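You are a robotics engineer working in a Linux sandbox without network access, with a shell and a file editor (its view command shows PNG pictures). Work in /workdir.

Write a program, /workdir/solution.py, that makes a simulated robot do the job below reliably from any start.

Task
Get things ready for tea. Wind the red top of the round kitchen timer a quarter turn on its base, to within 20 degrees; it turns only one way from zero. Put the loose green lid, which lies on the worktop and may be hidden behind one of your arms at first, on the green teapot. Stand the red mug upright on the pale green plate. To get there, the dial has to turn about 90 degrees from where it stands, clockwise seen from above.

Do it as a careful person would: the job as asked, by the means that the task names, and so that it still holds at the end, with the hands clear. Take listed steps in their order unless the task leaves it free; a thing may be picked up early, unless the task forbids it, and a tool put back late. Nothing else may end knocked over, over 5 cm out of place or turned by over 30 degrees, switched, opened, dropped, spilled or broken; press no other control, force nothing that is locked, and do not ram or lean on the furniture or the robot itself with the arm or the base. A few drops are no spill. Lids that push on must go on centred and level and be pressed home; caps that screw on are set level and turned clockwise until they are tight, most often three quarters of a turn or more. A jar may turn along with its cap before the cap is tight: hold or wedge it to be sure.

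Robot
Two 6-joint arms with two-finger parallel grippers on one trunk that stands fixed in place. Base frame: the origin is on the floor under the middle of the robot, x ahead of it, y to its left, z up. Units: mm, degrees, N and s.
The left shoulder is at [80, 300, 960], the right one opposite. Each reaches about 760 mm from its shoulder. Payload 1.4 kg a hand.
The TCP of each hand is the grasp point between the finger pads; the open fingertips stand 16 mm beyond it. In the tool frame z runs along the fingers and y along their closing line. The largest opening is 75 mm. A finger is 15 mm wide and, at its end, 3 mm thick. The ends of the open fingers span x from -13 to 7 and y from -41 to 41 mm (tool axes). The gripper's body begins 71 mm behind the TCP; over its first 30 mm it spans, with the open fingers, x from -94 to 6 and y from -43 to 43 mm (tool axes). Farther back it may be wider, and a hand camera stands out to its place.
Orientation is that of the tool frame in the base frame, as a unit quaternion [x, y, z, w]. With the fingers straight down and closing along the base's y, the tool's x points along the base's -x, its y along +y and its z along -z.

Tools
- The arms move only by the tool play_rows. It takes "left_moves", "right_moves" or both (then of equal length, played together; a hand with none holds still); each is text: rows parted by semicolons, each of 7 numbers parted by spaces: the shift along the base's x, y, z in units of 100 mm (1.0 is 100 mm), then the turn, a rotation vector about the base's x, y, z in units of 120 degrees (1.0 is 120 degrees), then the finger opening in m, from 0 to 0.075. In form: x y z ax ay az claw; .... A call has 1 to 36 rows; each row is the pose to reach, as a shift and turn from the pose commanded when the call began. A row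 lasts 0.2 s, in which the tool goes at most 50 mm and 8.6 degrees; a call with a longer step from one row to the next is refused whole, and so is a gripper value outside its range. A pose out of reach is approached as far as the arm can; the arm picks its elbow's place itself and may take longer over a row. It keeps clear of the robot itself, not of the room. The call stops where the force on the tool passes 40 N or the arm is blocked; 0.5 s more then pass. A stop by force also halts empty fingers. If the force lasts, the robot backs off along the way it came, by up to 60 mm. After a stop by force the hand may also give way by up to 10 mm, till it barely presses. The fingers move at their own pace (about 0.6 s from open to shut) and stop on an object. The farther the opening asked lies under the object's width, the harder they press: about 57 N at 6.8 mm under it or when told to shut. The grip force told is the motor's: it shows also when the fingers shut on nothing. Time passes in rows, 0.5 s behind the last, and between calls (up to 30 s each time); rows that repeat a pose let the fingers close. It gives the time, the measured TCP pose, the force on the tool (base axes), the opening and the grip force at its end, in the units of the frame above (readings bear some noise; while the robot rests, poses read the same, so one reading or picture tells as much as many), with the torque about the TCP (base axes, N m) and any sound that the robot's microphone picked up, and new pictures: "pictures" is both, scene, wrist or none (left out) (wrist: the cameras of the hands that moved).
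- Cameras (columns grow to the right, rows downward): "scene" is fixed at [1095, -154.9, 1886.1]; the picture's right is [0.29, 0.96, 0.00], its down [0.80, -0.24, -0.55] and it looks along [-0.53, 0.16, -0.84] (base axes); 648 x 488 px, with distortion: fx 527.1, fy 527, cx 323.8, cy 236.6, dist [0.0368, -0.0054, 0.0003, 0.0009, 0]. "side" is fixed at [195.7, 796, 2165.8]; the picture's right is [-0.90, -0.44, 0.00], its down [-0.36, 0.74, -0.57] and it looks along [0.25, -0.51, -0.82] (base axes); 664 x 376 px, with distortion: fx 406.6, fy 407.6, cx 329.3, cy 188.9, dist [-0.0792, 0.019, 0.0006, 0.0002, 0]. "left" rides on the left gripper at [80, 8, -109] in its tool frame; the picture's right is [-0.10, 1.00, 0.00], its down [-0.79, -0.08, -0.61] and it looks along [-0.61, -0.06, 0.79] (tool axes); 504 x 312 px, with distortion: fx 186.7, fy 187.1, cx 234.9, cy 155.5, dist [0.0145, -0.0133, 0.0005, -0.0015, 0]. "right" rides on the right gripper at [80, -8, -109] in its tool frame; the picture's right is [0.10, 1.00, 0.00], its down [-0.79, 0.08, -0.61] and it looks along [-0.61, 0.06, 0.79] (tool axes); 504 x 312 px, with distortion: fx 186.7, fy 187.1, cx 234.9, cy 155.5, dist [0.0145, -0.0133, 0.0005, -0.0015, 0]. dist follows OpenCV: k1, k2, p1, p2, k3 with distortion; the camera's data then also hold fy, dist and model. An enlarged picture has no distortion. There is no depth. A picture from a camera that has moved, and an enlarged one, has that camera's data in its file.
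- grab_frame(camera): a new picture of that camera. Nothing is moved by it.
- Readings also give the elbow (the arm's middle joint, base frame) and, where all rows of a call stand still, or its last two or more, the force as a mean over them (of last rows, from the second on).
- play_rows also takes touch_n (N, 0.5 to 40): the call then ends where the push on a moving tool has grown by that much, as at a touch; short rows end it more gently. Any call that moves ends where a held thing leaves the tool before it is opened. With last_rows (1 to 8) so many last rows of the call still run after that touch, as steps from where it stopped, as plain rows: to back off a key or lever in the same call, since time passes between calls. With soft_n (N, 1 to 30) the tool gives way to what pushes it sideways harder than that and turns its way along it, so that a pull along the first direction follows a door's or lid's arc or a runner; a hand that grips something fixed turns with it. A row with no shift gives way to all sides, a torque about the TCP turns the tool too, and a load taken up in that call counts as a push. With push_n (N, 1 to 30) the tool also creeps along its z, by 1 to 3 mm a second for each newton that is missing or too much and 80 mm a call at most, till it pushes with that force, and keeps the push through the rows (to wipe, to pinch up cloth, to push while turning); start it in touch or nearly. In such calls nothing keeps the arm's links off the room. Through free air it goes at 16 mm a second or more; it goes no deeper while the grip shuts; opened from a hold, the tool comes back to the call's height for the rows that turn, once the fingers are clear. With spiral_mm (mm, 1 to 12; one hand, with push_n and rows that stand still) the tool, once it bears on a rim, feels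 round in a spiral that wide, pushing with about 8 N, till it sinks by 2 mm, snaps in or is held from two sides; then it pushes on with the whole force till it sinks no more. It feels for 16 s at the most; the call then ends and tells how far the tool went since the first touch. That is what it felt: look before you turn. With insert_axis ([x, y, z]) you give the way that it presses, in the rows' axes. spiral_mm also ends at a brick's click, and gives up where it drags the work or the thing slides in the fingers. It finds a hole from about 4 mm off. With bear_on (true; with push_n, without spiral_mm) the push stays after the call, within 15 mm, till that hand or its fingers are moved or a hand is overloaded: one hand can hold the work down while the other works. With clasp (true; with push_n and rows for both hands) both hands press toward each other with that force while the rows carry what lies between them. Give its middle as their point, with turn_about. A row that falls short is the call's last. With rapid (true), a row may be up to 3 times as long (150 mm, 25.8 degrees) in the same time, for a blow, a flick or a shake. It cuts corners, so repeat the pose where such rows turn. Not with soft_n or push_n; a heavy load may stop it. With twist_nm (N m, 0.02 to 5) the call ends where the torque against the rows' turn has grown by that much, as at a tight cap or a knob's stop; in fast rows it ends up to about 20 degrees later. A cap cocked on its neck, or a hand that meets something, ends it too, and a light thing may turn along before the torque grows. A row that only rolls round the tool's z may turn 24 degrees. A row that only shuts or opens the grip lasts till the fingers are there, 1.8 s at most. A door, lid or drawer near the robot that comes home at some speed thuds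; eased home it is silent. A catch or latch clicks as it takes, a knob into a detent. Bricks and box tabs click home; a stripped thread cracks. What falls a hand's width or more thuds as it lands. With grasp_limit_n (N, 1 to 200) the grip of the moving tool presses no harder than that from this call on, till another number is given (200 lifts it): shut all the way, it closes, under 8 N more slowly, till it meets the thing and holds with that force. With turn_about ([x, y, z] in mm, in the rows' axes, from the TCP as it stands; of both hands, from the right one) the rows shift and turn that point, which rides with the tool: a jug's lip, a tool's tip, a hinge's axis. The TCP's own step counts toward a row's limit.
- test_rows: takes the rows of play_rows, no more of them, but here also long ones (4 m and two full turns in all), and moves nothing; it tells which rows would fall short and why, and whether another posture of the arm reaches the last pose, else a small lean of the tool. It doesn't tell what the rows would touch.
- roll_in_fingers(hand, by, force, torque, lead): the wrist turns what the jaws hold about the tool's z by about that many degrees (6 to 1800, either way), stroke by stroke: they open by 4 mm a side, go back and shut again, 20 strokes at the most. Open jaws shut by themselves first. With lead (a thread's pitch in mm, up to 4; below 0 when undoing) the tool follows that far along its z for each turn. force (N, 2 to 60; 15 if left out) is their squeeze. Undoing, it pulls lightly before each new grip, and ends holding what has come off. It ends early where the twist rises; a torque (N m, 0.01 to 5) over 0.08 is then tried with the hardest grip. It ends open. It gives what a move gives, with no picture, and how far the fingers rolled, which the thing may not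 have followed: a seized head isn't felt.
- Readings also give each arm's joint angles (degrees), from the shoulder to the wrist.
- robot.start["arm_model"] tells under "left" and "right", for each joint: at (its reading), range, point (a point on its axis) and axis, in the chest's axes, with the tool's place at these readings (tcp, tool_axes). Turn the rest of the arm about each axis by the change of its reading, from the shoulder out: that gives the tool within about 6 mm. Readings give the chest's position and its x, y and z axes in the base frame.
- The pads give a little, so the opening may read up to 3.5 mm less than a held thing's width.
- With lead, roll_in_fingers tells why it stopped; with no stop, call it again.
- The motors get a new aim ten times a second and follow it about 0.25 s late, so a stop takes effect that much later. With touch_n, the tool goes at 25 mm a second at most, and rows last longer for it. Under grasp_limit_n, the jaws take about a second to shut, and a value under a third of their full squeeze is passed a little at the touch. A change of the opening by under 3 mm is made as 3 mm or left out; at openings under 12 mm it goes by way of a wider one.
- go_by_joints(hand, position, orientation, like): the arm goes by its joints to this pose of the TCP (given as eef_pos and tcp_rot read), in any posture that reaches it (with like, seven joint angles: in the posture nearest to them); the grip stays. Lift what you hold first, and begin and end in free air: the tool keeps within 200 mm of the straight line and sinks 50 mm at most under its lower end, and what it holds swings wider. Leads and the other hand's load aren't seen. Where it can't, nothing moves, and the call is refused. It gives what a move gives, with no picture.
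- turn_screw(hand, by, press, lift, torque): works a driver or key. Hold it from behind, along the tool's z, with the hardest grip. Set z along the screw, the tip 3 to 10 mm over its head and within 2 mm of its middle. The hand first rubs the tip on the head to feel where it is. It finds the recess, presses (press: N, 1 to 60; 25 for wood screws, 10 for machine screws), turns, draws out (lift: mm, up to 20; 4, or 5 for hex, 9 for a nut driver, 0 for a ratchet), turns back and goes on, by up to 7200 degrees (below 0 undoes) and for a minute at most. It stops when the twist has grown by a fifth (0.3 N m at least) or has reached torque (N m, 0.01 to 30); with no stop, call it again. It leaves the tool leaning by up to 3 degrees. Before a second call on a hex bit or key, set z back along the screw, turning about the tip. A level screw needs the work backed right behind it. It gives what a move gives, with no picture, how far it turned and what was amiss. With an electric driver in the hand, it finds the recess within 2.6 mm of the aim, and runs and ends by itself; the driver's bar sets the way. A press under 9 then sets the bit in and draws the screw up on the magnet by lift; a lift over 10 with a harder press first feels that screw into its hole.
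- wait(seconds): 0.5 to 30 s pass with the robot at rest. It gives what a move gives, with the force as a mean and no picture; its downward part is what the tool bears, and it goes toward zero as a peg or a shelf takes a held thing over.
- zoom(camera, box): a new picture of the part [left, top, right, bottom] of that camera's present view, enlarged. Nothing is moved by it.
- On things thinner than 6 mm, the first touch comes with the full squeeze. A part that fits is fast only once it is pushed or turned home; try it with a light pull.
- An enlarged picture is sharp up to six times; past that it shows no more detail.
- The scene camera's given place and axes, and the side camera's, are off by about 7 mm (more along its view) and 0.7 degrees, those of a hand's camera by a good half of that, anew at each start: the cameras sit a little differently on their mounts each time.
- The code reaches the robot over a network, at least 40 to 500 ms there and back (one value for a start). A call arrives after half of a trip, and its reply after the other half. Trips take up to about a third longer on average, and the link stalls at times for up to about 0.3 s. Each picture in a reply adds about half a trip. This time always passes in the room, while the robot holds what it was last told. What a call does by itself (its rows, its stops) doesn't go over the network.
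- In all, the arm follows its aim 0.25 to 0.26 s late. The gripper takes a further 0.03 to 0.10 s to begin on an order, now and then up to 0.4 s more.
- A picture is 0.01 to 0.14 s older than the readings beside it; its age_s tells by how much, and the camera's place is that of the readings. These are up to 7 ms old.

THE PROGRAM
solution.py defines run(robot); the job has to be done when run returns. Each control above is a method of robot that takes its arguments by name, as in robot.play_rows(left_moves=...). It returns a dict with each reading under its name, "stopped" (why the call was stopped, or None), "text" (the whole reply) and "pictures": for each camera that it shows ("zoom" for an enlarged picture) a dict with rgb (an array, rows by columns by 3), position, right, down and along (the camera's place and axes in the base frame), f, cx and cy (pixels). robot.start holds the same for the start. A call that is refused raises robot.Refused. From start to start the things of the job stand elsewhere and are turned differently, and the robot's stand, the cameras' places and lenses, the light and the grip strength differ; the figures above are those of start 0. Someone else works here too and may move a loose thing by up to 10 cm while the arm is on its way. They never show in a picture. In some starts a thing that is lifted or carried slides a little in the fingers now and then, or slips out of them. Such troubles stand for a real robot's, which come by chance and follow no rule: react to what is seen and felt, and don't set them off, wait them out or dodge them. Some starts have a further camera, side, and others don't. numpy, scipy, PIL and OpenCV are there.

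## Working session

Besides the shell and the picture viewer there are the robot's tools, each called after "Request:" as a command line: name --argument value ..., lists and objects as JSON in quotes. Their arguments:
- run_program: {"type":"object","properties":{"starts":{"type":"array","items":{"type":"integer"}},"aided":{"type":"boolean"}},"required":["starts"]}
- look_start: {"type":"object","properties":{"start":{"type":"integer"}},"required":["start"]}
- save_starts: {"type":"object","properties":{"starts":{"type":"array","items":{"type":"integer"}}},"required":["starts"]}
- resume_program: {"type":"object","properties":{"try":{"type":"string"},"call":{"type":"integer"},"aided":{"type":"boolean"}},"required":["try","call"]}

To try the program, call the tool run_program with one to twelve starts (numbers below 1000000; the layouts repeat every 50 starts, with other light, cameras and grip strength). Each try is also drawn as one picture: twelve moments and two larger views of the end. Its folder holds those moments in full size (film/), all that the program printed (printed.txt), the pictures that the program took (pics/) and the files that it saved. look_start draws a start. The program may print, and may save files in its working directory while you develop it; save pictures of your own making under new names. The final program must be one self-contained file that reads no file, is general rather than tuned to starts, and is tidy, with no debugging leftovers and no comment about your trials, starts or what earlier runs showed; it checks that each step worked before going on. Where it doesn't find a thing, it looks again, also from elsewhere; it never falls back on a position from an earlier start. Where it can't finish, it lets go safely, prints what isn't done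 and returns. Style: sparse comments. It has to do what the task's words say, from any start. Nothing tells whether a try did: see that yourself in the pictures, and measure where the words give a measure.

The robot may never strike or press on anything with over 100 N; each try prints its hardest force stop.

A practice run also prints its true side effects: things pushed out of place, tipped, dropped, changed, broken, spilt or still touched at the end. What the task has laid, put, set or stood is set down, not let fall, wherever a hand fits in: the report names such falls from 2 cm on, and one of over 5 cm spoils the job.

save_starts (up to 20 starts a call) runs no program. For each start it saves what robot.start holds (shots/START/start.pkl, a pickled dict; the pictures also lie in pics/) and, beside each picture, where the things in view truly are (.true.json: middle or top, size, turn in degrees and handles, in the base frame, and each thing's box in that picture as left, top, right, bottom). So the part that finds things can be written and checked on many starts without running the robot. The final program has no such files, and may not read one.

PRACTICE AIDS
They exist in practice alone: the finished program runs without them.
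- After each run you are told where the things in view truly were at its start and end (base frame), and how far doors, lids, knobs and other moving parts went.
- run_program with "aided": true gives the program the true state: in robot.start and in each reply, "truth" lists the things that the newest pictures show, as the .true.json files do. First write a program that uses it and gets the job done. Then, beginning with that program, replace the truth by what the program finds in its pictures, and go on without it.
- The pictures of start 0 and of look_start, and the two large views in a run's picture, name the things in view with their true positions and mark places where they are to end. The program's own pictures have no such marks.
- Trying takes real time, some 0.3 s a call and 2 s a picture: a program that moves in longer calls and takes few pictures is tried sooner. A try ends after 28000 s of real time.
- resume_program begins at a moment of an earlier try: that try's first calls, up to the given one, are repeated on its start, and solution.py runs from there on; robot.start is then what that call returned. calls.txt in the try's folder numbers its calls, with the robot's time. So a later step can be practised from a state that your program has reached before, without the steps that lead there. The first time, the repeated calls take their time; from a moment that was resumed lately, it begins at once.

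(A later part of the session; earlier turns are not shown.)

```bash
cd /workdir && cat build.sh && sh build.sh final && wc solution.py && sed -n 1,420p solution.py
```

```text
cd /workdir; if [ "$1" = final ]; then cat src/[a-f]_*.py > solution.py; else cat src/[a-f]_*.py dev_shim.py > solution.py; fi; python -m py_compile solution.py
 1405  8842 69794 solution.py
"""Get things ready for tea: wind the timer, put the lid on the teapot, stand the mug on the plate.

The fixed cameras find the things. Each hand then measures them against its own fingertips by
fitting their outlines, since the arms' readings are off by some millimetres and degrees.
Units are mm, degrees and N. A thing's place is the middle of its underside.
"""
import itertools
from collections import namedtuple

import cv2
import numpy as np
from numpy.lib.stride_tricks import sliding_window_view
from scipy.ndimage import gaussian_filter1d, maximum_filter1d
from scipy.spatial.transform import Rotation

UP = np.array([0.0, 0.0, 1.0])
UPRIGHT = np.eye(3)
WORKTOP = 900.0
COARSE, FINE = 44, 140  # points on an outline


class Trouble(Exception):
    """A step went wrong: the hands withdraw and it is tried afresh."""


class Outdated(Trouble):
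    """What has been seen has overtaken the plan: the step is planned again."""


def unit(v):
    return v / np.linalg.norm(v, axis=-1, keepdims=True)


def heading(deg):
    a = np.radians(deg)
    return np.stack([np.cos(a), np.sin(a), np.zeros_like(a)], -1)


def bearing(v):
    return np.degrees(np.arctan2(v[..., 1], v[..., 0]))


def wrap(deg):
    return (deg + 180.0) % 360.0 - 180.0


def turn(rotvec_deg):
    return Rotation.from_rotvec(np.radians(rotvec_deg)).as_matrix()


def turn_of(matrix):
    return np.degrees(Rotation.from_matrix(matrix).as_rotvec())


def tilt_of(rot):
    return np.degrees(np.arccos(np.clip(rot[2, 2], -1, 1)))


def flat(v):
    return np.linalg.norm(np.asarray(v)[..., :2], axis=-1)


def ramp(x, lo, hi):
    return np.clip((x - lo) / (hi - lo), 0.0, 1.0)


def ease(steps):
    """Shares of a way of so many full steps, with shorter ones at both ends."""
    count = int(np.ceil(steps + 1.5))
    speed = np.minimum(np.minimum(np.arange(count) + 1.0, (count - np.arange(count)) * 0.8 - 0.3), 2.0)
    return (np.cumsum(speed) / speed.sum())[:, None]


def ring(r, z, n=72):
    return r * heading(np.arange(n) * 360.0 / n) + z * UP


def along_path(points, px, step):
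    """Evenly spaced points along a path in the picture, and the normals to its right."""
    edge = np.diff(px, axis=0)
    length = np.r_[0, np.cumsum(np.linalg.norm(edge, axis=1) + 1e-9)]
    at = np.arange(min(step, length[-1]) / 2, length[-1], step)
    k = np.searchsorted(length, at) - 1
    share = ((at - length[k]) / (length[k + 1] - length[k]))[:, None]
    return points[k] + share * (points[k + 1] - points[k]), unit(edge[k] + 1e-9)[:, ::-1] * [1, -1]


class Shape:
    """A round thing. Its convex parts, mouth, handle and any foot to be kept in view are given as (radius, height).

    A picture has to take in a share of its outline (shown), and to bear out enough of that to within blur mm.
    """

    def __init__(self, colour, enough, profiles, mouth=None, handle=(), foot=None, blur=0.6, shown=0.5):
        self.colour, self.enough, self.blur, self.shown = colour, enough, blur, shown
        self.mouth, self.handle = mouth, np.array(handle, float)
        self.parts = [np.vstack([ring(r, z) for r, z in profile]) for profile in profiles]
        self.points = np.vstack(self.parts or [ring(*mouth)])
        self.framed = np.vstack([self.points, ring(*foot)]) if foot else self.points
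        self.radius, self.middle = flat(self.points).max(), UP * (self.points[:, 2].min() + self.points[:, 2].max()) / 2

    def outline(self, view, pos, rot, count=FINE):
        """Points of the thing that lie on its edges, and the outward directions in the picture."""
        def project(points):
            return view.project(points @ rot.T + pos)

        paths = []
        for part in self.parts:
            order = cv2.convexHull(project(part).astype(np.float32), returnPoints=False)[:, 0]
            paths.append(part[np.r_[order, order[0]]])
        shadows = [project(hull).astype(np.float32) for hull in paths]
        eye = rot.T @ (view.eye - pos)
        if not paths or self.mouth and eye[2] > self.mouth[1] + 0.12 * flat(eye):
            r, z = self.mouth
            reach = 180 if self.colour == "green" and eye[2] > z + flat(eye) else 80
            paths.append(r * heading(bearing(eye) + np.linspace(-reach, reach, 60)) + z * UP)
        length = sum(np.linalg.norm(np.diff(project(path), axis=0), axis=1).sum() for path in paths)
        found = []
        for k, path in enumerate(paths):
            points, normals = along_path(path, project(path), np.clip(length, 0.5 * count, 1100) / count)
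            keep = np.ones(len(points), bool)
            for other in shadows[:k] + shadows[k + 1:] if k < len(shadows) else ():
                keep &= [cv2.pointPolygonTest(other, tuple(u), True) < -view.scale(pos) for u in project(points)]
            found.append((points[keep], normals[keep]))
        return np.vstack([p for p, _ in found]), np.vstack([n for _, n in found])

    def in_mouth(self, eye, points):
        if not self.mouth:
            return np.zeros(len(points), bool)
        share = (self.mouth[1] - eye[2]) / (points[:, 2] - eye[2] + 1e-9)
        return (share > 0) & (flat(eye + share[:, None] * (points - eye)) < self.mouth[0])


class TimerTop(Shape):
    """The red cap and the edges of the white label. At a grazing angle the glossy top shows no clear edge."""

    def outline(self, view, pos, rot, count=FINE):
        points, normals = super().outline(view, pos, rot, count * 3 // 2)
        eye = rot.T @ (view.eye - pos)
        keep = (points[:, 2] > 50.8) & (points[:, 2] < (58.0 if eye[2] < 61.0 + 0.25 * flat(eye) else np.inf))
        front = 31.0 * heading(bearing(eye) + np.linspace(70, -70, 40))
        edges = [(front + 50.5 * UP, 260.0)]
        if count == FINE and view.scale(pos) > 1.6:
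            aside = np.degrees(np.arccos(31.0 / max(flat(eye), 40.0)))
            edges += [(front[::-1] + 36.1 * UP, 260.0)]
            edges += [(31.0 * heading(bearing(eye) + s * aside) + np.outer([37, 50][::-s], UP), 130.0) for s in (-1, 1)]
        found = [along_path(edge, view.project(edge @ rot.T + pos), gap * view.scale(pos) / count) for edge, gap in edges]
        return np.vstack([points[keep]] + [p for p, _ in found]), np.vstack([normals[keep]] + [n for _, n in found])


class Fingers:
    """The open fingers' edges as the hand's camera sees them, in the tool frame."""
    colour, radius, blur, shown, middle, mouth, in_mouth = "dark", 20.0, 0.6, 0.5, np.zeros(3), None, Shape.in_mouth
    edge = np.array([(-30.7, 37.5, -21.5), (-5.1, 37.5, 13.7), (7.1, 37.5, 13.7), (7.7, 40, 13.7), (7.4, 45.1, -12.7),
                     (7.4, 53.3, -32.1)])

    def outline(self, view, pos, rot, count=FINE):
        paths = [self.edge, self.edge[::-1] * [1, -1, 1]]
        step = 200.0 * view.scale(pos) / count
        found = [along_path(path, view.project(path @ rot.T + pos), step) for path in paths]
        return np.vstack([p for p, _ in found]), np.vstack([n for _, n in found])


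LID_TOP = [[(43, 9), (43, 10.5), (41.3, 11.4), (33.7, 15.5), (22.3, 20.4), (8, 22.7)], [(5.1, 22), (4.8, 31)],
           [(5.2, 30.3), (8.8, 33.4), (9.6, 36.2), (8.2, 40), (5.1, 40)]]
SHAPES = {
    "pot": Shape("green", 0.42, [[(45, 1), (52.3, 9), (62, 27), (68, 50), (68.8, 65), (67.4, 82), (62.4, 98),
                                  (55.4, 108), (43, 115)], [(42.4, 115), (42.4, 118), (40.4, 119)]], (38.7, 117.2),
                 [(76, 94), (90, 96), (108, 88), (118, 68), (110, 50), (92, 34), (76, 25),
                  (-80, 45), (-95, 55), (-102, 65), (-107, 75), (-112, 85), (-117, 95), (-124, 108)], blur=1.5),
    "mug": Shape("red", 0.5, [[(33.1, 0), (37.5, 3.3), (39.1, 93.4), (36.9, 95)]], (37.7, 95.2),
                 [(46, 77), (55, 80), (66, 72), (71, 64), (72, 56), (71, 47), (68, 38), (56, 22), (46, 16)]),
    "plate": Shape("pale", 0.5, [[(99, 20), (100, 19)]], blur=1.5, shown=0.25),
    "lid": Shape("green", 0.55, LID_TOP),
    "timer": TimerTop("red", 0.48, [[(30.85, 50.4), (30.6, 52), (27.9, 57.6), (23.5, 59.5), (19.5, 61.5)]], foot=(31, 22)),
}
POT_MOUTH = Shape("green", 0.7, [], SHAPES["pot"].mouth)
LIFTED_LID = Shape("green", 0.55, LID_TOP + [[(35.5, 0), (37, 9)]])


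class View:
    """A picture with its camera, which may be set right by a turn and a shift."""

    def __init__(self, pic, shift=0.0, rot=UPRIGHT):
        self.rgb = np.asarray(pic["rgb"], np.float32)
        self.eye = rot @ np.asarray(pic["position"], float) + shift
        self.axes = np.array([pic["right"], pic["down"], pic["along"]], float) @ rot.T
        self.f = np.array([pic["f"], pic.get("fy", pic["f"])], float)
        self.centre = np.array([pic["cx"], pic["cy"]], float)
        self.dist = np.asarray(pic.get("dist", np.zeros(5)), float)
        self.size = np.array(self.rgb.shape[1::-1])
        self.clear = np.ones(self.rgb.shape[:2], np.uint8)
        log = np.log(cv2.GaussianBlur(self.rgb, (0, 0), 0.8) + 12.0)
        self.tones = np.dstack([log[..., 0] - log[..., 1], log[..., 2] - log[..., 1], 0.5 * log.mean(2)])

    def project(self, points):
        d = (points - self.eye) @ self.axes.T
        depth = np.maximum(d[..., 2], 1.0)
        x, y = np.clip(d[..., 0] / depth, -2, 2), np.clip(d[..., 1] / depth, -2, 2)
        k1, k2, p1, p2, k3 = self.dist
        r2 = x * x + y * y
        k = 1 + r2 * (k1 + r2 * (k2 + r2 * k3))
        xy = [x * k + 2 * p1 * x * y + p2 * (r2 + 2 * x * x), y * k + p1 * (r2 + 2 * y * y) + 2 * p2 * x * y]
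        return np.stack(xy, -1) * self.f + self.centre

    def scale(self, point):
        return self.f[0] / max((point - self.eye) @ self.axes[2], 1.0)

    def hide(self, points, margin):
        """Leave out what lies behind these points' hull, and margin mm around it."""
        hull = cv2.convexHull(np.round(self.project(points)).astype(np.int32))
        cv2.fillConvexPoly(self.clear, hull, 0)
        cv2.polylines(self.clear, [hull], True, 0, int(np.clip(2 * margin * self.scale(points.mean(0)), 1, 100)))

    def holds(self, px):
        at = np.clip(px, 0, self.size - 1).astype(int)
        return np.all((px >= 1) & (px <= self.size - 2), -1) & (self.clear[at[..., 1], at[..., 0]] > 0)

    def sample(self, px, image=None):
        image, px = self.tones if image is None else image, px.astype(np.float32)
        return cv2.remap(image, px[..., 0], px[..., 1], cv2.INTER_LINEAR, borderMode=cv2.BORDER_REPLICATE)


def likeness(tones, colour):
    red, blue, light = tones[..., 0], tones[..., 1], tones[..., 2]
    if colour == "red":
        return ramp(red + 0.8 * blue, 0.08, 0.3)
    if colour == "green":
        return ramp(-red - 0.35 * blue, 0.08, 0.22)
    if colour == "pale":
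        return np.minimum(ramp(-red - 0.7 * blue, 0.08, 0.17), ramp(-red, -0.1, 0.0)) * ramp(light, 2.1, 2.3)
    return ramp(-light, -2.35, -2.05)


def beyond(inner, outer, colour):
    """Whether the outer tones lie off the thing: of another colour, or in a dark hollow of a green one."""
    hollow = ramp(inner[..., 2] - outer[..., 2], 0.2, 0.4) if colour == "green" else 0.0
    return np.maximum(1.0 - likeness(outer, colour), hollow)


def edges(view, px, normals, span, colour):
    """Offset and strength of the best edge within span pixels along each normal."""
    step = max(span / 12.0, 0.5)
    reach, width = int(np.ceil(span / step)), max(int(round(max(span / 4.0, 1.5) / step)), 2)
    offsets = np.arange(-reach - 2 * width, reach + 2 * width + 1) * step
    line = view.sample(px[:, None] + normals[:, None] * offsets[:, None])
    total = np.concatenate([np.zeros_like(line[:, :1]), np.cumsum(line, 1)], 1)
    i = np.arange(2 * reach + 1) + 2 * width
    inner, outer = (total[:, i] - total[:, i - width]) / width, (total[:, i + width + 1] - total[:, i + 1]) / width
    deep = (total[:, i] - total[:, i - 2 * width]) / (2 * width)
    far = (total[:, i + 2 * width + 1] - total[:, i + width + 1]) / width
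    gate = (0.25 + 0.75 * likeness(deep, colour)) * (0.4 + 0.6 * beyond(deep, far, colour))
    strength = np.linalg.norm(inner - outer, axis=2) * gate
    score = strength * (1.0 - 0.4 * (offsets[i] / span) ** 2)
    best = score.argmax(1)
    close = offsets[i][best, None] + np.linspace(-1, 1, 9) * max(2.5, 1.5 * step)
    rgb = view.sample(px[:, None] + normals[:, None] * close[..., None], view.rgb)
    slope = np.maximum((np.diff(rgb, axis=1) * (rgb[:, -1:] - rgb[:, :1])).sum(2), 1e-3) ** 2
    return (slope * (close[:, 1:] + close[:, :-1])).sum(1) / (2 * slope.sum(1)), strength[np.arange(len(px)), best]


class Fit:
    def __init__(self, pos, rot, support=0.0):
        self.pos, self.rot, self.support, self.score = pos, rot, support, 0.0

    def worth(self):
        return self.support * (0.3 + self.score)


def fit_outline(view, shape, pos, rot, slack, spans=(6, 4, 3, 2, 1.5, 1.5)):
    """Move the thing onto its edges. slack: how far x, y, z (mm) and the two tilts (deg) may be off."""
    middle, change = pos + rot @ shape.middle, np.zeros(5)
    prior = np.diag(1.0 / np.square(slack))

    def pose(v):
        tilted = turn([v[3], v[4], 0.0]) @ rot
        return middle + v[:3] - tilted @ shape.middle, tilted

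    def place(points, v):
        p, r = pose(v)
        return points @ r.T + p

    for span_mm in spans:
        points, normals = shape.outline(view, *pose(change))
        px = view.project(place(points, change))
        seen = view.holds(px)
        if seen.sum() < 12:
            return Fit(pos, rot)
        scale = view.scale(middle + change[:3])
        span = max(span_mm * scale, 2.5 * shape.blur * scale, 2.5)
        found, strength = edges(view, px[seen], normals[seen], span, shape.colour)
        jac = np.stack([((view.project(place(points, change + 0.1 * e)) - px) * normals).sum(1)[seen] / 0.1
                        for e in np.eye(5)], 1)
        step, noise = np.zeros(5), max(0.5 * span, 1.2 * scale)
        for tolerance in (1.0, 0.6, 0.4, 0.3):
            miss = found - jac @ step
            weight = ramp(strength, 0.02, 0.12) / (1 + (miss / (tolerance * span)) ** 2) ** 2 / noise ** 2
            info = (jac.T * weight) @ jac + prior
            step = np.linalg.solve(info, jac.T @ (weight * found) - prior @ change)
        change += step
    good = (np.abs(found - jac @ step) < max(shape.blur * scale, 1.2)) & (strength > 0.04)
    return Fit(*pose(change), good.sum() / max(seen.sum(), shape.shown * len(seen)))


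def scan(view, shape, places, rot=UPRIGHT):
    """How well the thing's colour ends at its outline, for each of some neighbouring places."""
    here = places.mean(0)
    points, normals = shape.outline(view, here, rot, COARSE)
    out = normals @ view.axes[:2] @ rot
    near, far = max(0.05 * shape.radius, 1.2 / view.scale(here)), max(0.22 * shape.radius, 2.5 / view.scale(here))
    solid = ~shape.in_mouth(rot.T @ (view.eye - here), points - far * out)
    total, count = np.zeros((2, len(places)))
    for width in (near, far) if solid.any() else ():
        inner, outer = (view.project(places[:, None] + (points + s * width * out)[solid] @ rot.T) for s in (-1, 1))
        seen = view.holds(inner) & view.holds(outer)
        inner, outer = view.sample(inner), view.sample(outer)
        total = total + (likeness(inner, shape.colour) * beyond(inner, outer, shape.colour) * seen).sum(1)
        count = count + seen.sum(1)
    return total / np.maximum(count, 1.6 * shape.shown * solid.sum() + 1e-6)


def likely_places(view, shape, low, high):
    """Up to three places on the worktop between two corners where the thing may stand, with their scores."""
    step, places, scores = max(5.0, shape.radius / 9), [], []
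    xs, ys = (np.array_split(np.arange(a, b, step), np.ceil((b - a) / 130)) for a, b in zip(low, high))
    for x, y in itertools.product(xs, ys):
        tile = np.stack(np.meshgrid(x, y, [WORKTOP]), -1).reshape(-1, 3)
        tile = tile[view.holds(view.project(tile + shape.middle))]
        if len(tile):
            places.append(tile)
            scores.append(scan(view, shape, tile))
    if not places:
        return []
    places, scores, peaks = np.vstack(places), np.concatenate(scores), []
    while len(peaks) < 3 and scores.max() > 0.2:
        peaks.append((places[scores.argmax()], scores.max()))
        scores = np.where(flat(places - peaks[-1][0]) < shape.radius, 0.0, scores)
    return peaks


def places_round(view, pos, aside, up, deep):
    """A grid of places about pos: across the view, up and down, and along the view."""
    ahead, step = unit((pos - view.eye) * [1, 1, 0]), 3.0 if aside < 60 else 5.0
    ranges = [np.arange(-int(r / s), int(r / s) + 1) * s for r, s in ((aside, step), (up, step), (deep, 2 * step))]
    return pos + np.stack(np.meshgrid(*ranges), -1).reshape(-1, 3) @ np.array([np.cross(UP, ahead), UP, ahead])


def locate(view, shape, pos, rot, window, tilt):
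    """The best fit within a window (aside, up, deep, mm) about pos, tilted by some tilt degrees at most.

    A fit close to the expected pose is preferred.
    """
    best = fit_outline(view, shape, pos, rot, [4, 4, 4, tilt / 2, tilt / 2], (3.5, 2.5, 2, 1.5, 1.5))
    best.score = scan(view, shape, best.pos[None], best.rot)[0]
    if best.support > 0.85:
        return best
    places = places_round(view, pos, *window)
    score, to_beat = scan(view, shape, places, rot), 1.2 * best.worth()
    for _ in range(4):
        k = score.argmax()
        if score[k] < 0.12 or best.support > 0.85:
            break
        fit = fit_outline(view, shape, places[k], rot, [15, 15, 15, tilt, tilt],
                          np.r_[0.16 * shape.radius, 0.12 * shape.radius, 0.08 * shape.radius, 3, 2, 1.5, 1.5])
        fit.score = scan(view, shape, fit.pos[None], fit.rot)[0]
        if fit.worth() > to_beat:
            best, to_beat = fit, fit.worth()
        score = np.where(np.linalg.norm(places - places[k], axis=1) < 16, 0.0, score)
    return best


def locate_cocked(view, shape, pos):
    """The best fit of a thing that lies on its seat, level or not."""
    turns = [UPRIGHT] + [turn(lean * heading(a + 4 * lean)) for lean in (8, 16) for a in range(0, 360, 72)]
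    return max((locate(view, shape, pos + shape.middle - rot @ shape.middle + 0.2 * tilt_of(rot) * UP, rot, (15, 9, 18), 5.0)
                for rot in turns), key=Fit.worth)


def read_handle(view, shape, fit):
    """For every fifth degree of bearing, how much the picture speaks for the handle pointing there."""
    line = shape.handle[:, :1] * heading(np.arange(0.0, 360, 5))[:, None] + shape.handle[:, 1:] * UP
    px = view.project(line @ fit.rot.T + fit.pos)
    body = cv2.convexHull(view.project(shape.points @ fit.rot.T + fit.pos).astype(np.float32))
    off = np.array([[cv2.pointPolygonTest(body, tuple(u), True) for u in row] for row in px]) < -2 * view.scale(fit.pos)
    return ((likeness(view.sample(px), shape.colour) - 0.4) * (off & view.holds(px))).mean(1)


def covered(view, pot):
    """Whether the teapot's mouth is as light as its shoulder, and so no longer a dark hollow."""
    mouth, shoulder = (view.sample(view.project(ring(r, z) + pot)[None])[0, :, 2] for r, z in ((20, 117), (55, 108)))
    return np.median(mouth) > np.median(shoulder) - 0.17


def unroll(view, fit, heights):
    """The timer's side at these heights and every degree of bearing, and how well each degree shows."""
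    out = heading(np.arange(360.0))
    points = (31.0 * out + heights[:, None, None] * UP) @ fit.rot.T + fit.pos
    px = view.project(points)
    facing = (unit((view.eye - points[0]) * [1, 1, 0]) * out).sum(1)
    return view.sample(px), ramp(facing, 0.25, 0.6) * view.holds(px).all(0)


def printed_scale():
    """The numbers and long ticks on the dial, by height and degree. The 30 is lost in the label's seam."""
    scale = np.zeros((20, 360), np.float32)
    scale[15:, ::30] = 0.7
    for minutes in (0, 10, 20, 40, 50):
        ink = cv2.putText(np.zeros((100, 200), np.uint8), str(minutes), (10, 80), cv2.FONT_HERSHEY_SIMPLEX, 2.5, 255, 7)
        x, y, w, h = cv2.boundingRect(ink)
        half = 4 * len(str(minutes))
        number = cv2.resize(ink[y:y + h, x:x + w], (2 * half - 1, 12), interpolation=cv2.INTER_AREA)
        scale[2:14, 6 * minutes + np.arange(1 - half, half)] = number / 255
    return scale


def read_dial(view, fit):
    """For each bearing, how well the picture agrees with the dial's zero pointing there."""
    def smooth(band):
        return cv2.GaussianBlur(np.tile(band, 3), (0, 0), 1.0)[:, 360:720]
```

```bash
cd /workdir && sed -n 420,900p solution.py
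```

```text
    tones, shows = unroll(view, fit, 50.2 - 0.5 * np.arange(20))
    light = tones[..., 2]
    paper = cv2.medianBlur(np.tile(cv2.dilate(np.percentile(light, 80, axis=0)[None].astype(np.float32), np.ones((1, 7))), 3), 5)
    ink = smooth(np.maximum(paper[:, 360:720] - light, 0.0))[2:]
    ink -= (ink * shows).sum(1, keepdims=True) / (shows.sum() + 1e-6)
    scale = smooth(printed_scale())[2:]
    scales = np.stack([np.roll(scale, k, 1) for k in range(360)])
    scales -= (scales * shows).sum(2, keepdims=True) / (shows.sum() + 1e-6)
    spread = np.sqrt((scales ** 2 * shows).sum((1, 2)) * (ink ** 2 * shows).sum())
    return (scales * ink * shows).sum((1, 2)) / (spread + 1e-6)


def read_mark(view, fit):
    """For each bearing, how much a thin red line stands out on the base."""
    tones, shows = unroll(view, fit, np.linspace(24.0, 30.0, 7))
    red = np.median(tones[..., 0] + 0.5 * tones[..., 1], axis=0)
    beside = np.maximum(np.roll(red, 6), np.roll(red, -6))
    return (red - beside) * (shows > 0.3)


class Camera:
    def __init__(self, robot, name):
        self.robot, self.name, self.first = robot, name, robot.start["pictures"][name]

    def view(self, pic):
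        return View(pic)

    def whole(self):
        return self.view(self.robot.grab_frame(camera=self.name)["pictures"][self.name])

    def close_up(self, points, margin):
        """An enlarged view of these points and margin mm around them."""
        lens = self.view(self.first)
        px, margin = lens.project(points), margin * lens.scale(points.mean(0))
        low = np.clip(px.min(0) - margin, 0, lens.size - 40)
        high = np.clip(px.max(0) + margin, low + 40, lens.size)
        return self.view(self.robot.zoom(camera=self.name, box=[int(v) for v in (*low, *high)])["pictures"]["zoom"])


class HandCamera(Camera):
    """Its views are placed by the hand's true pose, and leave out the fingers."""

    def __init__(self, arm):
        super().__init__(arm.robot, arm.side)
        self.arm, self.first_reading, self.mount = arm, arm.reading, np.zeros(3)

    def view(self, pic, fingers=False):
        (read_pos, read_rot), (pos, rot) = self.first_reading if pic is self.first else self.arm.reading, self.arm.pose()
        view = View(pic, pos + rot @ (self.mount - read_rot.T @ read_pos), rot @ read_rot.T)
        finger = np.vstack([Fingers.edge, [(5, 65, -57), (-90, 37.5, -68)]]) + [0, (self.arm.width - OPEN) / 2, 0]
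        for side in () if fingers else (1, -1):
            view.hide(finger * [1, side, 1] @ rot.T + pos, 2.5)
        return view

    def lens(self):
        """The camera's place and axes in the tool frame."""
        view, (pos, rot) = self.view(self.first), self.arm.pose()
        return (view.eye - pos) @ rot, view.axes @ rot

    def calibrate(self):
        """Find from the open fingers how the camera sits on its mount."""
        pic = self.robot.zoom(camera=self.name, box=[150, 110, 325, 215])["pictures"]["zoom"]
        pos, rot = self.arm.pose()
        fit = locate(self.view(pic, fingers=True), Fingers(), pos, rot, (9, 9, 12), 0.01)
        if fit.support > 0.75:
            self.mount += (pos - fit.pos) @ rot
        return fit.support > 0.75


JOINTS = [0, 1, 3, 4, 5, 6]
STIFFNESS = np.radians([80.0, 80.0, 80.0, 10.0, 10.0, 10.0])  # N m per degree
FRICTION_LAG = np.array([0.15, 0.7, 0.5, 0.45, 0.27, 0.2])
# A fading to and fro of the joints that hardly moves the tool and leaves them in the middle of their friction.
WIGGLE = np.outer([3.0, -2.6, 2.2, -1.9, 1.6, -1.3, 1.05, -0.8, 0.55, 0.0], [0.15, 0.7, -1.2, 0.55, 0.25, 0.25])
AS_READ = np.zeros(9)
SIDEWAYS = [6, 7]
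OPEN = 75.0


def paced(rows, durations):
    """The rows after the first, drawn out so that each step lasts at least its duration, in rows."""
    clock = np.r_[0, np.cumsum(np.maximum(durations, 1.0))]
    at = np.linspace(0, clock[-1], int(np.ceil(clock[-1] - 0.1)) + 1)[1:]
    return np.stack([np.interp(at, clock, column) for column in rows.T], 1)


def hand_rot(yaw, pitch):
    """Fingers toward yaw, raised by pitch from straight down, closing on a level line."""
    yaw, pitch = np.broadcast_arrays(np.asarray(yaw, float), np.asarray(pitch, float))
    return turn(yaw[..., None] * UP) @ turn(pitch[..., None] * [0, -1, 0]) @ np.diag([-1.0, 1.0, -1.0])


def hand_points(opening, tips=True):
    """Points on the fingers, the body and the camera, in the tool frame."""
    half = opening / 2
    tip = [(7, half + 3, 16), (-13, half + 3, 16), (7, half + 6, 4), (-24, half + 5, 4), (6, half + 9, -8), (-35, half + 6, -8)]
    finger = [(6, half + 13, -20), (6, half + 18, -32), (-58, half + 8, -32), (5, half + 27, -57), (-90, half + 10, -68)]
    body = [(x, y, z) for x in (8, -44, -94) for y in (15, 43) for z in (-72, -101)] + [(-8, 20, -140), (-44, 38, -140)]
    camera = [(x, 22, z) for x in (66, 96) for z in (-94, -128)] + [(30, 15, -105), (50, 15, -110)]
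    points = np.array(tip * tips + finger + body + camera, float)
    return np.vstack([points, points * [1, -1, 1]])


class Arm:
    """One arm, moved by its joint angles.

    Its true pose follows from the read angles with offsets, learnt from what its camera sees: one for each
    joint, which leave the TCP of the first pose in place, and a shift, most of it the scene camera's error.
    Its aims lead the wanted angles by the friction's lag and the load's give.
    """

    def __init__(self, robot, side):
        self.robot, self.side = robot, side
        model, chest = robot.start["arm_model"][side], np.array(robot.start["chest position"])
        axes = np.array(robot.start["chest axes"]).T
        self.at, self.limits = np.array(model["at"])[JOINTS], np.array(model["range"])[JOINTS]
        self.points = np.array(model["point"])[JOINTS] @ axes.T + chest
        self.axes = unit(np.array(model["axis"])[JOINTS] @ axes.T)
        self.tcp = axes @ model["tcp"] + chest
        self.tool = Rotation.from_matrix(axes @ np.array(model["tool_axes"]).T).as_matrix()
        self.offsets, self.doubt = AS_READ, np.diag(np.square([0.7, 0.7, 1.3, 3.3, 1.5, 2.5, 18, 18, 4]))
        self.opening, self.load, self.adrift = OPEN, 0.0, False
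        self.read(robot.start)
        self.aim, self.last_look, self.last_place, self.camera = self.q, self.q, None, HandCamera(self)
        self.parked = self.solve([300.0, self.points[0][1], 1115.0], hand_rot(0, 55))[0][0]

    def read(self, reply):
        self.reading = (np.array(reply[self.side + "_eef_pos"], float),
                        Rotation.from_quat(reply[self.side + "_tcp_rot"]).as_matrix())
        self.width, self.clock = reply[self.side + "_gripper_width"], reply["clock"]
        self.q = self.solve(*self.reading, np.array(reply[self.side + "_joint angles"])[JOINTS], AS_READ)[0][0]

    def forward(self, q, offsets=None):
        """Tool positions, orientations and Jacobians (joint by motion) for rows of joint angles."""
        offsets = self.offsets if offsets is None else offsets
        q = np.vstack([self.at, q]) + offsets[:6]
        rot, shift, points, axes = np.tile(UPRIGHT, (len(q), 1, 1)), np.zeros(3), [], []
        for j in range(6):
            points.append(rot @ self.points[j] + shift)
            axes.append(rot @ self.axes[j])
            rot = rot @ turn(np.outer(q[:, j] - self.at[j], self.axes[j]))
            shift = points[-1] - rot @ self.points[j]
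        pos, points, axes = rot @ self.tcp + shift, np.stack(points, 1), np.stack(axes, 1)
        jac = np.concatenate([np.cross(axes, pos[:, None] - points), axes], 2)
        return pos[1:] - pos[0] + self.tcp + offsets[6:], rot[1:] @ self.tool, jac[1:]

    def pose(self):
        pos, rot, _ = self.forward(self.q)
        return pos[0], rot[0]

    def solve(self, pos, rot, seed=None, offsets=None):
        """Joint angles for rows of poses, and how far each stays from the joints' limits."""
        pos, rot = np.reshape(pos, (-1, 3)), np.reshape(rot, (-1, 3, 3))
        q = np.zeros((max(len(pos), len(rot)), 6)) + ([0.0, 30.0, 90.0, 20.0, 90.0, 0.0] if seed is None else seed)
        if seed is None:
            q[:, 0] = bearing(self.tcp - self.points[0]) + self.at[0] - bearing(pos - self.points[0])
        weights = np.array([1, 1, 1, 200, 200, 200.0])
        for _ in range(20):
            p, r, jac = self.forward(q, offsets)
            error = np.hstack([pos - p, np.radians(turn_of(rot @ r.swapaxes(1, 2)))]) * weights
            if np.abs(error).max() < 0.02:
                break
            jac = jac * weights
            step = np.degrees(np.linalg.solve(jac @ jac.swapaxes(1, 2) + 25 * np.eye(6), jac @ error[..., None]))[..., 0]
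            q = q + step * np.minimum(1.0, 25.0 / (np.abs(step).max(1, keepdims=True) + 1e-9))
        return q, np.where(np.abs(error).max(1) < 0.5, self.margin(q), -90.0)

    def margin(self, q):
        return np.minimum(q - self.limits[:, 0], self.limits[:, 1] - q).min(-1)

    def truly(self, q):
        """The angles that the joints take where these are read, and their margins."""
        return self.solve(*self.forward(q, np.r_[self.offsets[:6], 0, 0, self.offsets[8]])[:2], q, AS_READ)

    def reach(self, pos, rot):
        """Joint angles for poses, and the degrees they leave to the limits and a stretched elbow."""
        q, margin = self.solve(pos, rot)
        true_q, true_margin = self.truly(q)
        return q, np.min([margin, true_margin, 0.3 * (q[:, 2] - 12.0), 0.3 * (true_q[:, 2] - 12.0)], 0)

    def learn(self, seen, up, place, lean):
        """Set the offsets so that a point seen comes to its place and, to within lean degrees, what is seen as up is up.

        Returns how far sideways the point lies off its place, where that is more than the arm can be wrong by.
        """
        moved = min(np.abs(self.q - self.last_look).max(), 40.0)
        self.doubt += np.diag(np.square([0.03 + 0.003 * moved] * 6 + [1.5 + 0.08 * moved] * 2 + [1.0 + 0.03 * moved]))
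        self.doubt[SIDEWAYS, SIDEWAYS] += self.astray(place) ** 2 - self.astray() ** 2
        self.last_look, self.last_place = self.q, place
        (pos, _), _, (jac, first) = self.forward([self.q, self.at])
        shifts = np.radians(jac[:, :3] - first[:, :3] + np.cross(jac[:, 3:], seen - pos))
        effect = np.block([[shifts.T, np.eye(3)], [np.cross(jac[:, 3:], up).T[:2], np.zeros((2, 3))]])
        miss = np.r_[place - seen, -np.degrees(up[:2])]
        spread = effect @ self.doubt @ effect.T + np.diag(np.square([0.5, 0.5, 0.5, lean, lean]))
        if flat(miss) > 5 + 2.5 * np.sqrt(spread[:2, :2].trace() / 2):
            return (seen - place) * [1, 1, 0]
        gain = self.doubt @ effect.T @ np.linalg.inv(spread)
        self.offsets = self.offsets + gain @ miss
        self.doubt -= gain @ effect @ self.doubt
        return None

    def forget(self):
        """Let the next thing seen set the sideways offsets anew."""
        self.doubt[SIDEWAYS, SIDEWAYS] = 60.0 ** 2

    def unsure(self):
        """By how many degrees the hand may be pitched otherwise than known."""
        return np.sqrt(self.doubt[1:4, 1:4].sum())

    def astray(self, place=None):
        """By how many mm the hand may be off sideways, also from things near a place: the scene camera's error varies."""
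        far = 0.0 if place is None or self.last_place is None else flat(place - self.last_place)
        return np.sqrt(self.doubt[SIDEWAYS, SIDEWAYS].mean() + (0.03 * far) ** 2)

    def give(self, q, down, twist=0.0):
        """How far the joints' aims must lead for the tool to press down (N) and twist (N m)."""
        jac = self.forward(q)[2]
        return (-np.reshape(down, (-1, 1)) * jac[..., 2] / 1000 + np.reshape(twist, (-1, 1)) * jac[..., 5]) / STIFFNESS

    def line(self, pos, rot, step=25.0, part=1.0):
        """Joint rows for a straight move, or the first part of it, that sets out and arrives gently."""
        p, r = self.pose()
        swing = turn_of(rot @ r.T)
        share = part * ease(part * max(np.linalg.norm(pos - p) / step, np.linalg.norm(swing) / 6.0))
        q, margin = self.solve(p + share * (pos - p), turn(share * swing) @ r, self.q)
        if margin.min() < 0:
            raise Outdated("a pose is out of reach")
        return q

    def sweep(self, start, end, step=42.0):
        """Joint rows for a move by the joints."""
        p, r, _ = self.forward(start + np.linspace(0, 1, 9)[:, None] * (end - start))
        shift = np.linalg.norm(np.diff(p, axis=0), axis=1).max()
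        swing = np.linalg.norm(turn_of(r[1:] @ r[:-1].swapaxes(1, 2)), axis=1).max()
        return start + ease(8 * max(shift, 6.0 * swing) / step) * (end - start)

    def go(self, pos, rot, step=25.0, part=1.0):
        self.play(self.line(pos, rot, step, part))

    def settle(self, pos, rot, step=25.0):
        """Come to rest right at a pose in free air. A sag that is left is taken as load."""
        for _ in range(3):
            self.play(self.line(pos, rot, step), wiggle=True)
            miss = pos - self.pose()[0]
            if np.linalg.norm(miss) < 2.2:
                return
            if miss[2] < -10 and not self.load:
                raise Trouble(f"the {self.side} hand has come down on something")
            lift = np.radians(self.give(self.q, -1.0)[0]) @ self.forward(self.q)[2][0, :, 2]
            self.load += 0.7 * miss[2] / lift if self.load else 0.0

    def set_down(self, pos, rot):
        """Lower the load to a pose, then hand its weight over by a straight push that doesn't drag it."""
        path = self.line(pos, rot, step=6.0)
        press = np.r_[np.zeros(len(path)), np.linspace(0, self.load + 2.0, 6)[1:]]
        path = np.vstack([path, np.tile(path[-1], (5, 1))])
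        self.play(path, self.give(path, press))

    def rise(self, height, step=15.0):
        """Straight up, and toward the shoulder only as far as the reach demands."""
        pos, rot = self.pose()
        goals = pos + height * UP - np.outer(np.arange(0, 60, 4), heading(bearing(pos - self.points[0])))
        self.go(goals[np.argmax(self.reach(goals, rot)[1] > 0)], rot, step)

    def wait(self):
        self.read(self.robot.wait(seconds=0.5))

    def grip(self, opening, **options):
        self.opening = opening
        self.send(self.aim, **options)

    def play(self, path, lead=0.0, wiggle=False):
        """Follow rows of joint angles. A nearly straight elbow is moved slowly, or the hand strays from its reading."""
        path = np.vstack([self.q, path])
        stretch = 1 / np.sin(np.radians(np.maximum([path[:, 2], self.truly(path)[0][:, 2]], 15.0) / 2))
        durations = np.abs(np.diff(stretch)).max(0) / 0.09
        lead, path = paced(np.vstack([np.zeros(6), lead + 0 * path[1:]]), durations), paced(path, durations)
        aims = path + FRICTION_LAG * np.clip(np.diff(np.vstack([self.q, path]), axis=0) / 0.1, -1, 1) + lead
        aims = np.vstack([aims, path[-1] + WIGGLE]) if wiggle else aims
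        self.send(aims + self.give(aims, -self.load))

    def send(self, aims, **options):
        aims = np.clip(np.vstack([self.aim, aims]), self.limits[:, 0] + 0.5, self.limits[:, 1] - 0.5)
        p, r, _ = self.forward(aims, AS_READ)
        parts = np.ceil(np.maximum(np.linalg.norm(np.diff(p, axis=0), axis=1) / 48.0,
                                   np.linalg.norm(turn_of(r[1:] @ r[:-1].swapaxes(1, 2)), axis=1) / 8.2) + 1e-9)
        aims = np.vstack([np.linspace(a, b, int(n) + 1)[1:] for a, b, n in zip(aims, aims[1:], parts)])
        for first in range(0, len(aims), 36):
            p, r, _ = self.forward(np.vstack([self.aim, aims[first:first + 36]]), AS_READ)
            rows = np.c_[(p[1:] - p[0]) / 100, turn_of(r[1:] @ r[0].T) / 120, np.full(len(p) - 1, self.opening / 1000)]
            text = ";".join(" ".join(f"{v:.6f}" for v in row) for row in rows)
            reply = self.robot.play_rows(**{self.side + "_moves": text}, **options)
            self.read(reply)
            self.aim = aims[first:first + 36][-1]
            if reply["stopped"] or any("out of reach" in key for key in reply):
                self.aim, self.adrift = self.q, True
                raise Trouble(f"the {self.side} arm stopped: {reply['stopped'] or 'out of reach'}")

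    def take_up(self, q):
        """Go to these joint angles by the robot's own means, after which the aim is known exactly."""
        (pos,), (rot,), _ = self.forward(q, AS_READ)
        self.read(self.robot.go_by_joints(hand=self.side, position=pos.tolist(), like=np.insert(q, 2, 0.0).tolist(),
                                          orientation=Rotation.from_matrix(rot).as_quat().tolist()))
        self.aim, self.adrift = q, False


# Upright cylinders that enclose each thing: offset toward its handle, radius and top.
BULK = {
    "timer": [(0, 32, 62)],
    "lid": [(0, 43, 20), (0, 11, 40)],
    "pot": [(0, 70, 98), (0, 57, 112), (0, 45, 119), (80, 11, 104), (97, 12, 104), (114, 13, 92),
            (-80, 20, 66), (-100, 17, 92), (-119, 14, 121)],
    "mug": [(0, 39, 95), (50, 9, 88), (68, 9, 82)],
    "plate": [(0, 100, 20)],
}
Cargo = namedtuple("Cargo", "base seat play lean opening squeeze widths slide weight sides pitches best_pitch above lifted bulk")
CARGO = {
    "lid": Cargo(base="pot", seat=109.0, play=5.0, lean=2.8, opening=44.0, squeeze=30, widths=(8, 23), slide=12, weight=0.8, sides=(0,),
                 pitches=np.r_[12:36:4, 36:67:2].astype(float), best_pitch=44, above=32.0, lifted=LIFTED_LID, bulk=ring(43, 0, 12)),
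    "mug": Cargo(base="plate", seat=9.0, play=20.0, lean=6.0, opening=44.0, squeeze=45, widths=(1.5, 14), slide=33, weight=3.0, sides=(1, -1),
                 pitches=np.arange(15.0, 61, 3), best_pitch=28, above=42.0, lifted=SHAPES["mug"],
                 bulk=np.vstack([ring(39, 0, 12), ring(70, 20, 16)])),
}
LONGEST_STROKE = 55.0
OVER_SEAT = 25.0


class Thing:
    """Where a thing is, and for every fifth degree of bearing what speaks for its handle pointing there."""

    def __init__(self, pos):
        self.pos, self.handle = pos, np.zeros(72)

    @property
    def yaw(self):
        return 5.0 * np.argmax(self.handle + 0.5 * (np.roll(self.handle, 1) + np.roll(self.handle, -1)))

    @property
    def on_worktop(self):
        return self.pos[2] == WORKTOP


def obstacles(things, without=None):
    rows = [(0.0, 0.0, 0.0, 0.0)]
    for name, thing in things.items():
        for offset, radius, top in BULK[name] if name != without else ():
            rows.append((*(thing.pos + offset * heading(thing.yaw))[:2], radius, thing.pos[2] + top))
    return np.array(rows)


def placed(pos, rot, points):
    return points @ np.reshape(rot, (-1, 3, 3)).swapaxes(1, 2) + np.reshape(pos, (-1, 1, 3))


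def clearance(pos, rot, points, cylinders):
    """The least gap from points that ride with the tool to the cylinders and the worktop, for rows of poses."""
    at = placed(pos, rot, points)
    aside = np.linalg.norm(at[:, :, None, :2] - cylinders[:, :2], axis=-1) - cylinders[:, 2]
    above = at[:, :, None, 2] - cylinders[:, 3]
    gap = np.where((aside > 0) & (above > 0), np.hypot(aside, above), np.maximum(aside, above)).min((1, 2))
    return np.minimum(gap, at[..., 2].min(1) - WORKTOP)


def shortfall(value, wanted, least, barred=np.inf):
    """A cost that begins where value falls under wanted, and bars less than least."""
    return (np.maximum(wanted - value, 0.0) / (wanted - least)) ** 2 + np.where(value < least, barred, 0.0)


def grid(*axes):
    return [axis.ravel() for axis in np.meshgrid(*axes, indexing="ij")]


def yaws_at(arm, place, spread):
    return bearing(place - arm.points[0]) + np.arange(spread, -spread - 1, -5.0)


def askew(arm, place, yaw):
    return wrap(yaw - bearing(place - arm.points[0]))


def grip_offset(name, yaw, pitch, side=0):
    """From a thing's foot to the TCP that holds the dial, the lid's knob, or the mug's rim on the given side."""
    if name == "timer":  # the fingertips must stay clear of the base
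        return 42.5 * UP + 3.0 * heading(yaw) - hand_rot(yaw, pitch) @ [7.0, 0.0, 15.0]
    if name == "lid":
        return 36.2 * UP - hand_rot(yaw, pitch) @ [-0.5, 0.0, 5.0]
    sin, cos = np.sin(np.radians(pitch))[..., None], np.cos(np.radians(pitch))[..., None]
    depth = np.minimum((22.0 * cos - 7.0) / sin, 13.0)
    ahead = ((depth * sin + 7.0) / cos - 13.5) / 2
    return 35.3 * heading(yaw + 90.0 * side) + (95.0 - depth) * UP + ahead * heading(yaw)


def pose_cost(arm, pos, rot, above, points, cylinders):
    """What speaks against poses and those above them. Only as a last resort may the hand brush another thing."""
    margin = np.minimum(arm.reach(pos, rot)[1], arm.reach(pos + above * UP, rot)[1] + 1)
    gap = np.where(placed(pos, rot, points)[..., 2].min(1) < WORKTOP + 4, -np.inf, clearance(pos, rot, points, cylinders))
    return 1.5 * shortfall(margin, 8, 1.0) + 6.5 * shortfall(gap, 24, -5) + 15 * shortfall(gap, 5, -5)


def plan_stroke(arms, things, wanted):
    """Arm, pitch, first yaw and size of the best clockwise stroke on the dial."""
    place, best, pitches = things["timer"].pos, (np.inf, None), np.arange(10.0, 65, 3)
    for arm in arms:
        yaws = yaws_at(arm, place, 90)
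        pitch, yaw = grid(pitches, yaws)
        pos, rot = place + grip_offset("timer", yaw, pitch), hand_rot(yaw, pitch)
        q = arm.reach(pos, rot)[0]
        cost = pose_cost(arm, pos, rot, 36.0, hand_points(OPEN), obstacles(things, "timer"))
        cost += shortfall(arm.margin(q + arm.give(q, np.full(len(q), 10.0))), 6, 2)
        cost += ((pitch - 46) / 20) ** 2 + (askew(arm, place, yaw) / 120) ** 2
        for strokes in range(int(np.ceil(wanted / LONGEST_STROKE)), int(wanted / 10) + 2):
            windows = sliding_window_view(cost.reshape(len(pitches), -1), int(np.ceil(wanted / strokes / 5)) + 1, axis=1)
            total = windows.max(2) + 0.3 * windows.mean(2) + 0.5 * strokes
            i, j = np.unravel_index(total.argmin(), total.shape)
            if total[i, j] < best[0]:
                best = (total[i, j], (arm, pitches[i], yaws[j], wanted / strokes))
    if best[1] is None:
        raise Trouble("no hand can get at the timer")
    return best[1]


def plan_peek(arms, things, side):
    """Arm and joint angles of a pose that shows the timer's base from about this bearing, or None."""
    off, swing, far, dip = grid(np.arange(-50.0, 51, 10), np.arange(-32.0, 33, 16), [150.0, 200, 250], [20.0, 30, 40])
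    place, rays = things["timer"].pos + 27 * UP, far[:, None] * (heading(side + off) + np.outer(np.tan(np.radians(dip)), UP))
    free = np.min([clearance(place + share * rays, UPRIGHT, np.zeros((1, 3)), obstacles(things, "timer"))
                   for share in np.linspace(0.1, 0.9, 9)], 0)
    rot, best = hand_rot(side + off + 180 + swing, 75 - dip), (np.inf, None)
    for arm in arms:
        pos = place + rays - rot @ arm.camera.lens()[0]
        q, margin = arm.reach(pos, rot)
        cost = shortfall(clearance(pos, rot, hand_points(arm.opening), obstacles(things)), 55, 35) + shortfall(free, 15, 3)
        cost += shortfall(margin, 14, 2 + 2 * arm.unsure()) + (off / 30) ** 2 + (swing / 40) ** 2 + (far / 300) ** 2
        if cost.min() < best[0]:
            best = (cost.min(), (arm, q[cost.argmin()]))
    return best[1]


def seat_of(name, things):
    return things[CARGO[name].base].pos + CARGO[name].seat * UP


def put_pose(seat, yaw, tip, grasp):
    """The tool's pose that brings a thing held at grasp (its foot and its up in the tool frame) onto its seat.

    The thing is level, or has its far side raised by tip where the arm reaches no farther.
    """
    foot, up = grasp
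    across = unit(np.cross(up, [0.0, 0.0, 1.0]))
    rot = turn(np.multiply.outer(yaw, UP)) @ turn(np.multiply.outer(tip, [0, -1, 0])) @ [np.cross(across, up), across, up]
    return seat + 0.7 * np.multiply.outer(tip, UP) - rot @ foot, rot


def put_costs(arm, things, name, grasp, seat):
    """Yaws for setting a held thing on a seat, and what each costs."""
    yaw, tip = grid(yaws_at(arm, seat, 60), np.arange(0.0, 10, 3))
    cost = pose_cost(arm, *put_pose(seat, yaw, tip, grasp), OVER_SEAT, hand_points(CARGO[name].opening, False),
                     obstacles(things, name))
    return yaw, cost + (askew(arm, seat, yaw) / 70) ** 2 + tip / 4


def plan_take(arms, things, name):
    """Arm, pitch, yaw and side of the best grasp from which the thing can be set on its seat."""
    thing, cargo, best = things[name], CARGO[name], (np.inf, None)
    for arm, side in itertools.product(arms, cargo.sides):
        pitch, yaw = grid(cargo.pitches, yaws_at(arm, thing.pos, 75))
        offset, rot = grip_offset(name, yaw, pitch, side), hand_rot(yaw, pitch)
        cost = pose_cost(arm, thing.pos + offset, rot, cargo.above, hand_points(cargo.opening), obstacles(things, name))
        cost += (askew(arm, thing.pos, yaw) / 70) ** 2 + ((pitch - cargo.best_pitch) / 14) ** 2
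        if name == "mug":
            cost += 2 * shortfall(np.abs(wrap(yaw + 90 * side - thing.yaw)), 100, 50)
        cheapest = [np.where(pitch == p, cost, np.inf).argmin() for p in cargo.pitches]
        for k in sorted(cheapest, key=cost.__getitem__):
            if cost[k] < best[0]:
                grasp = -offset[k] @ rot[k], rot[k][2]
                total = cost[k] + put_costs(arm, things, name, grasp, seat_of(name, things))[1].min()
                if total < best[0]:
                    best = (total, (arm, pitch[k], yaw[k], side))
    if best[1] is None:
        raise Trouble(f"no hand can take the {name} to its place")
```

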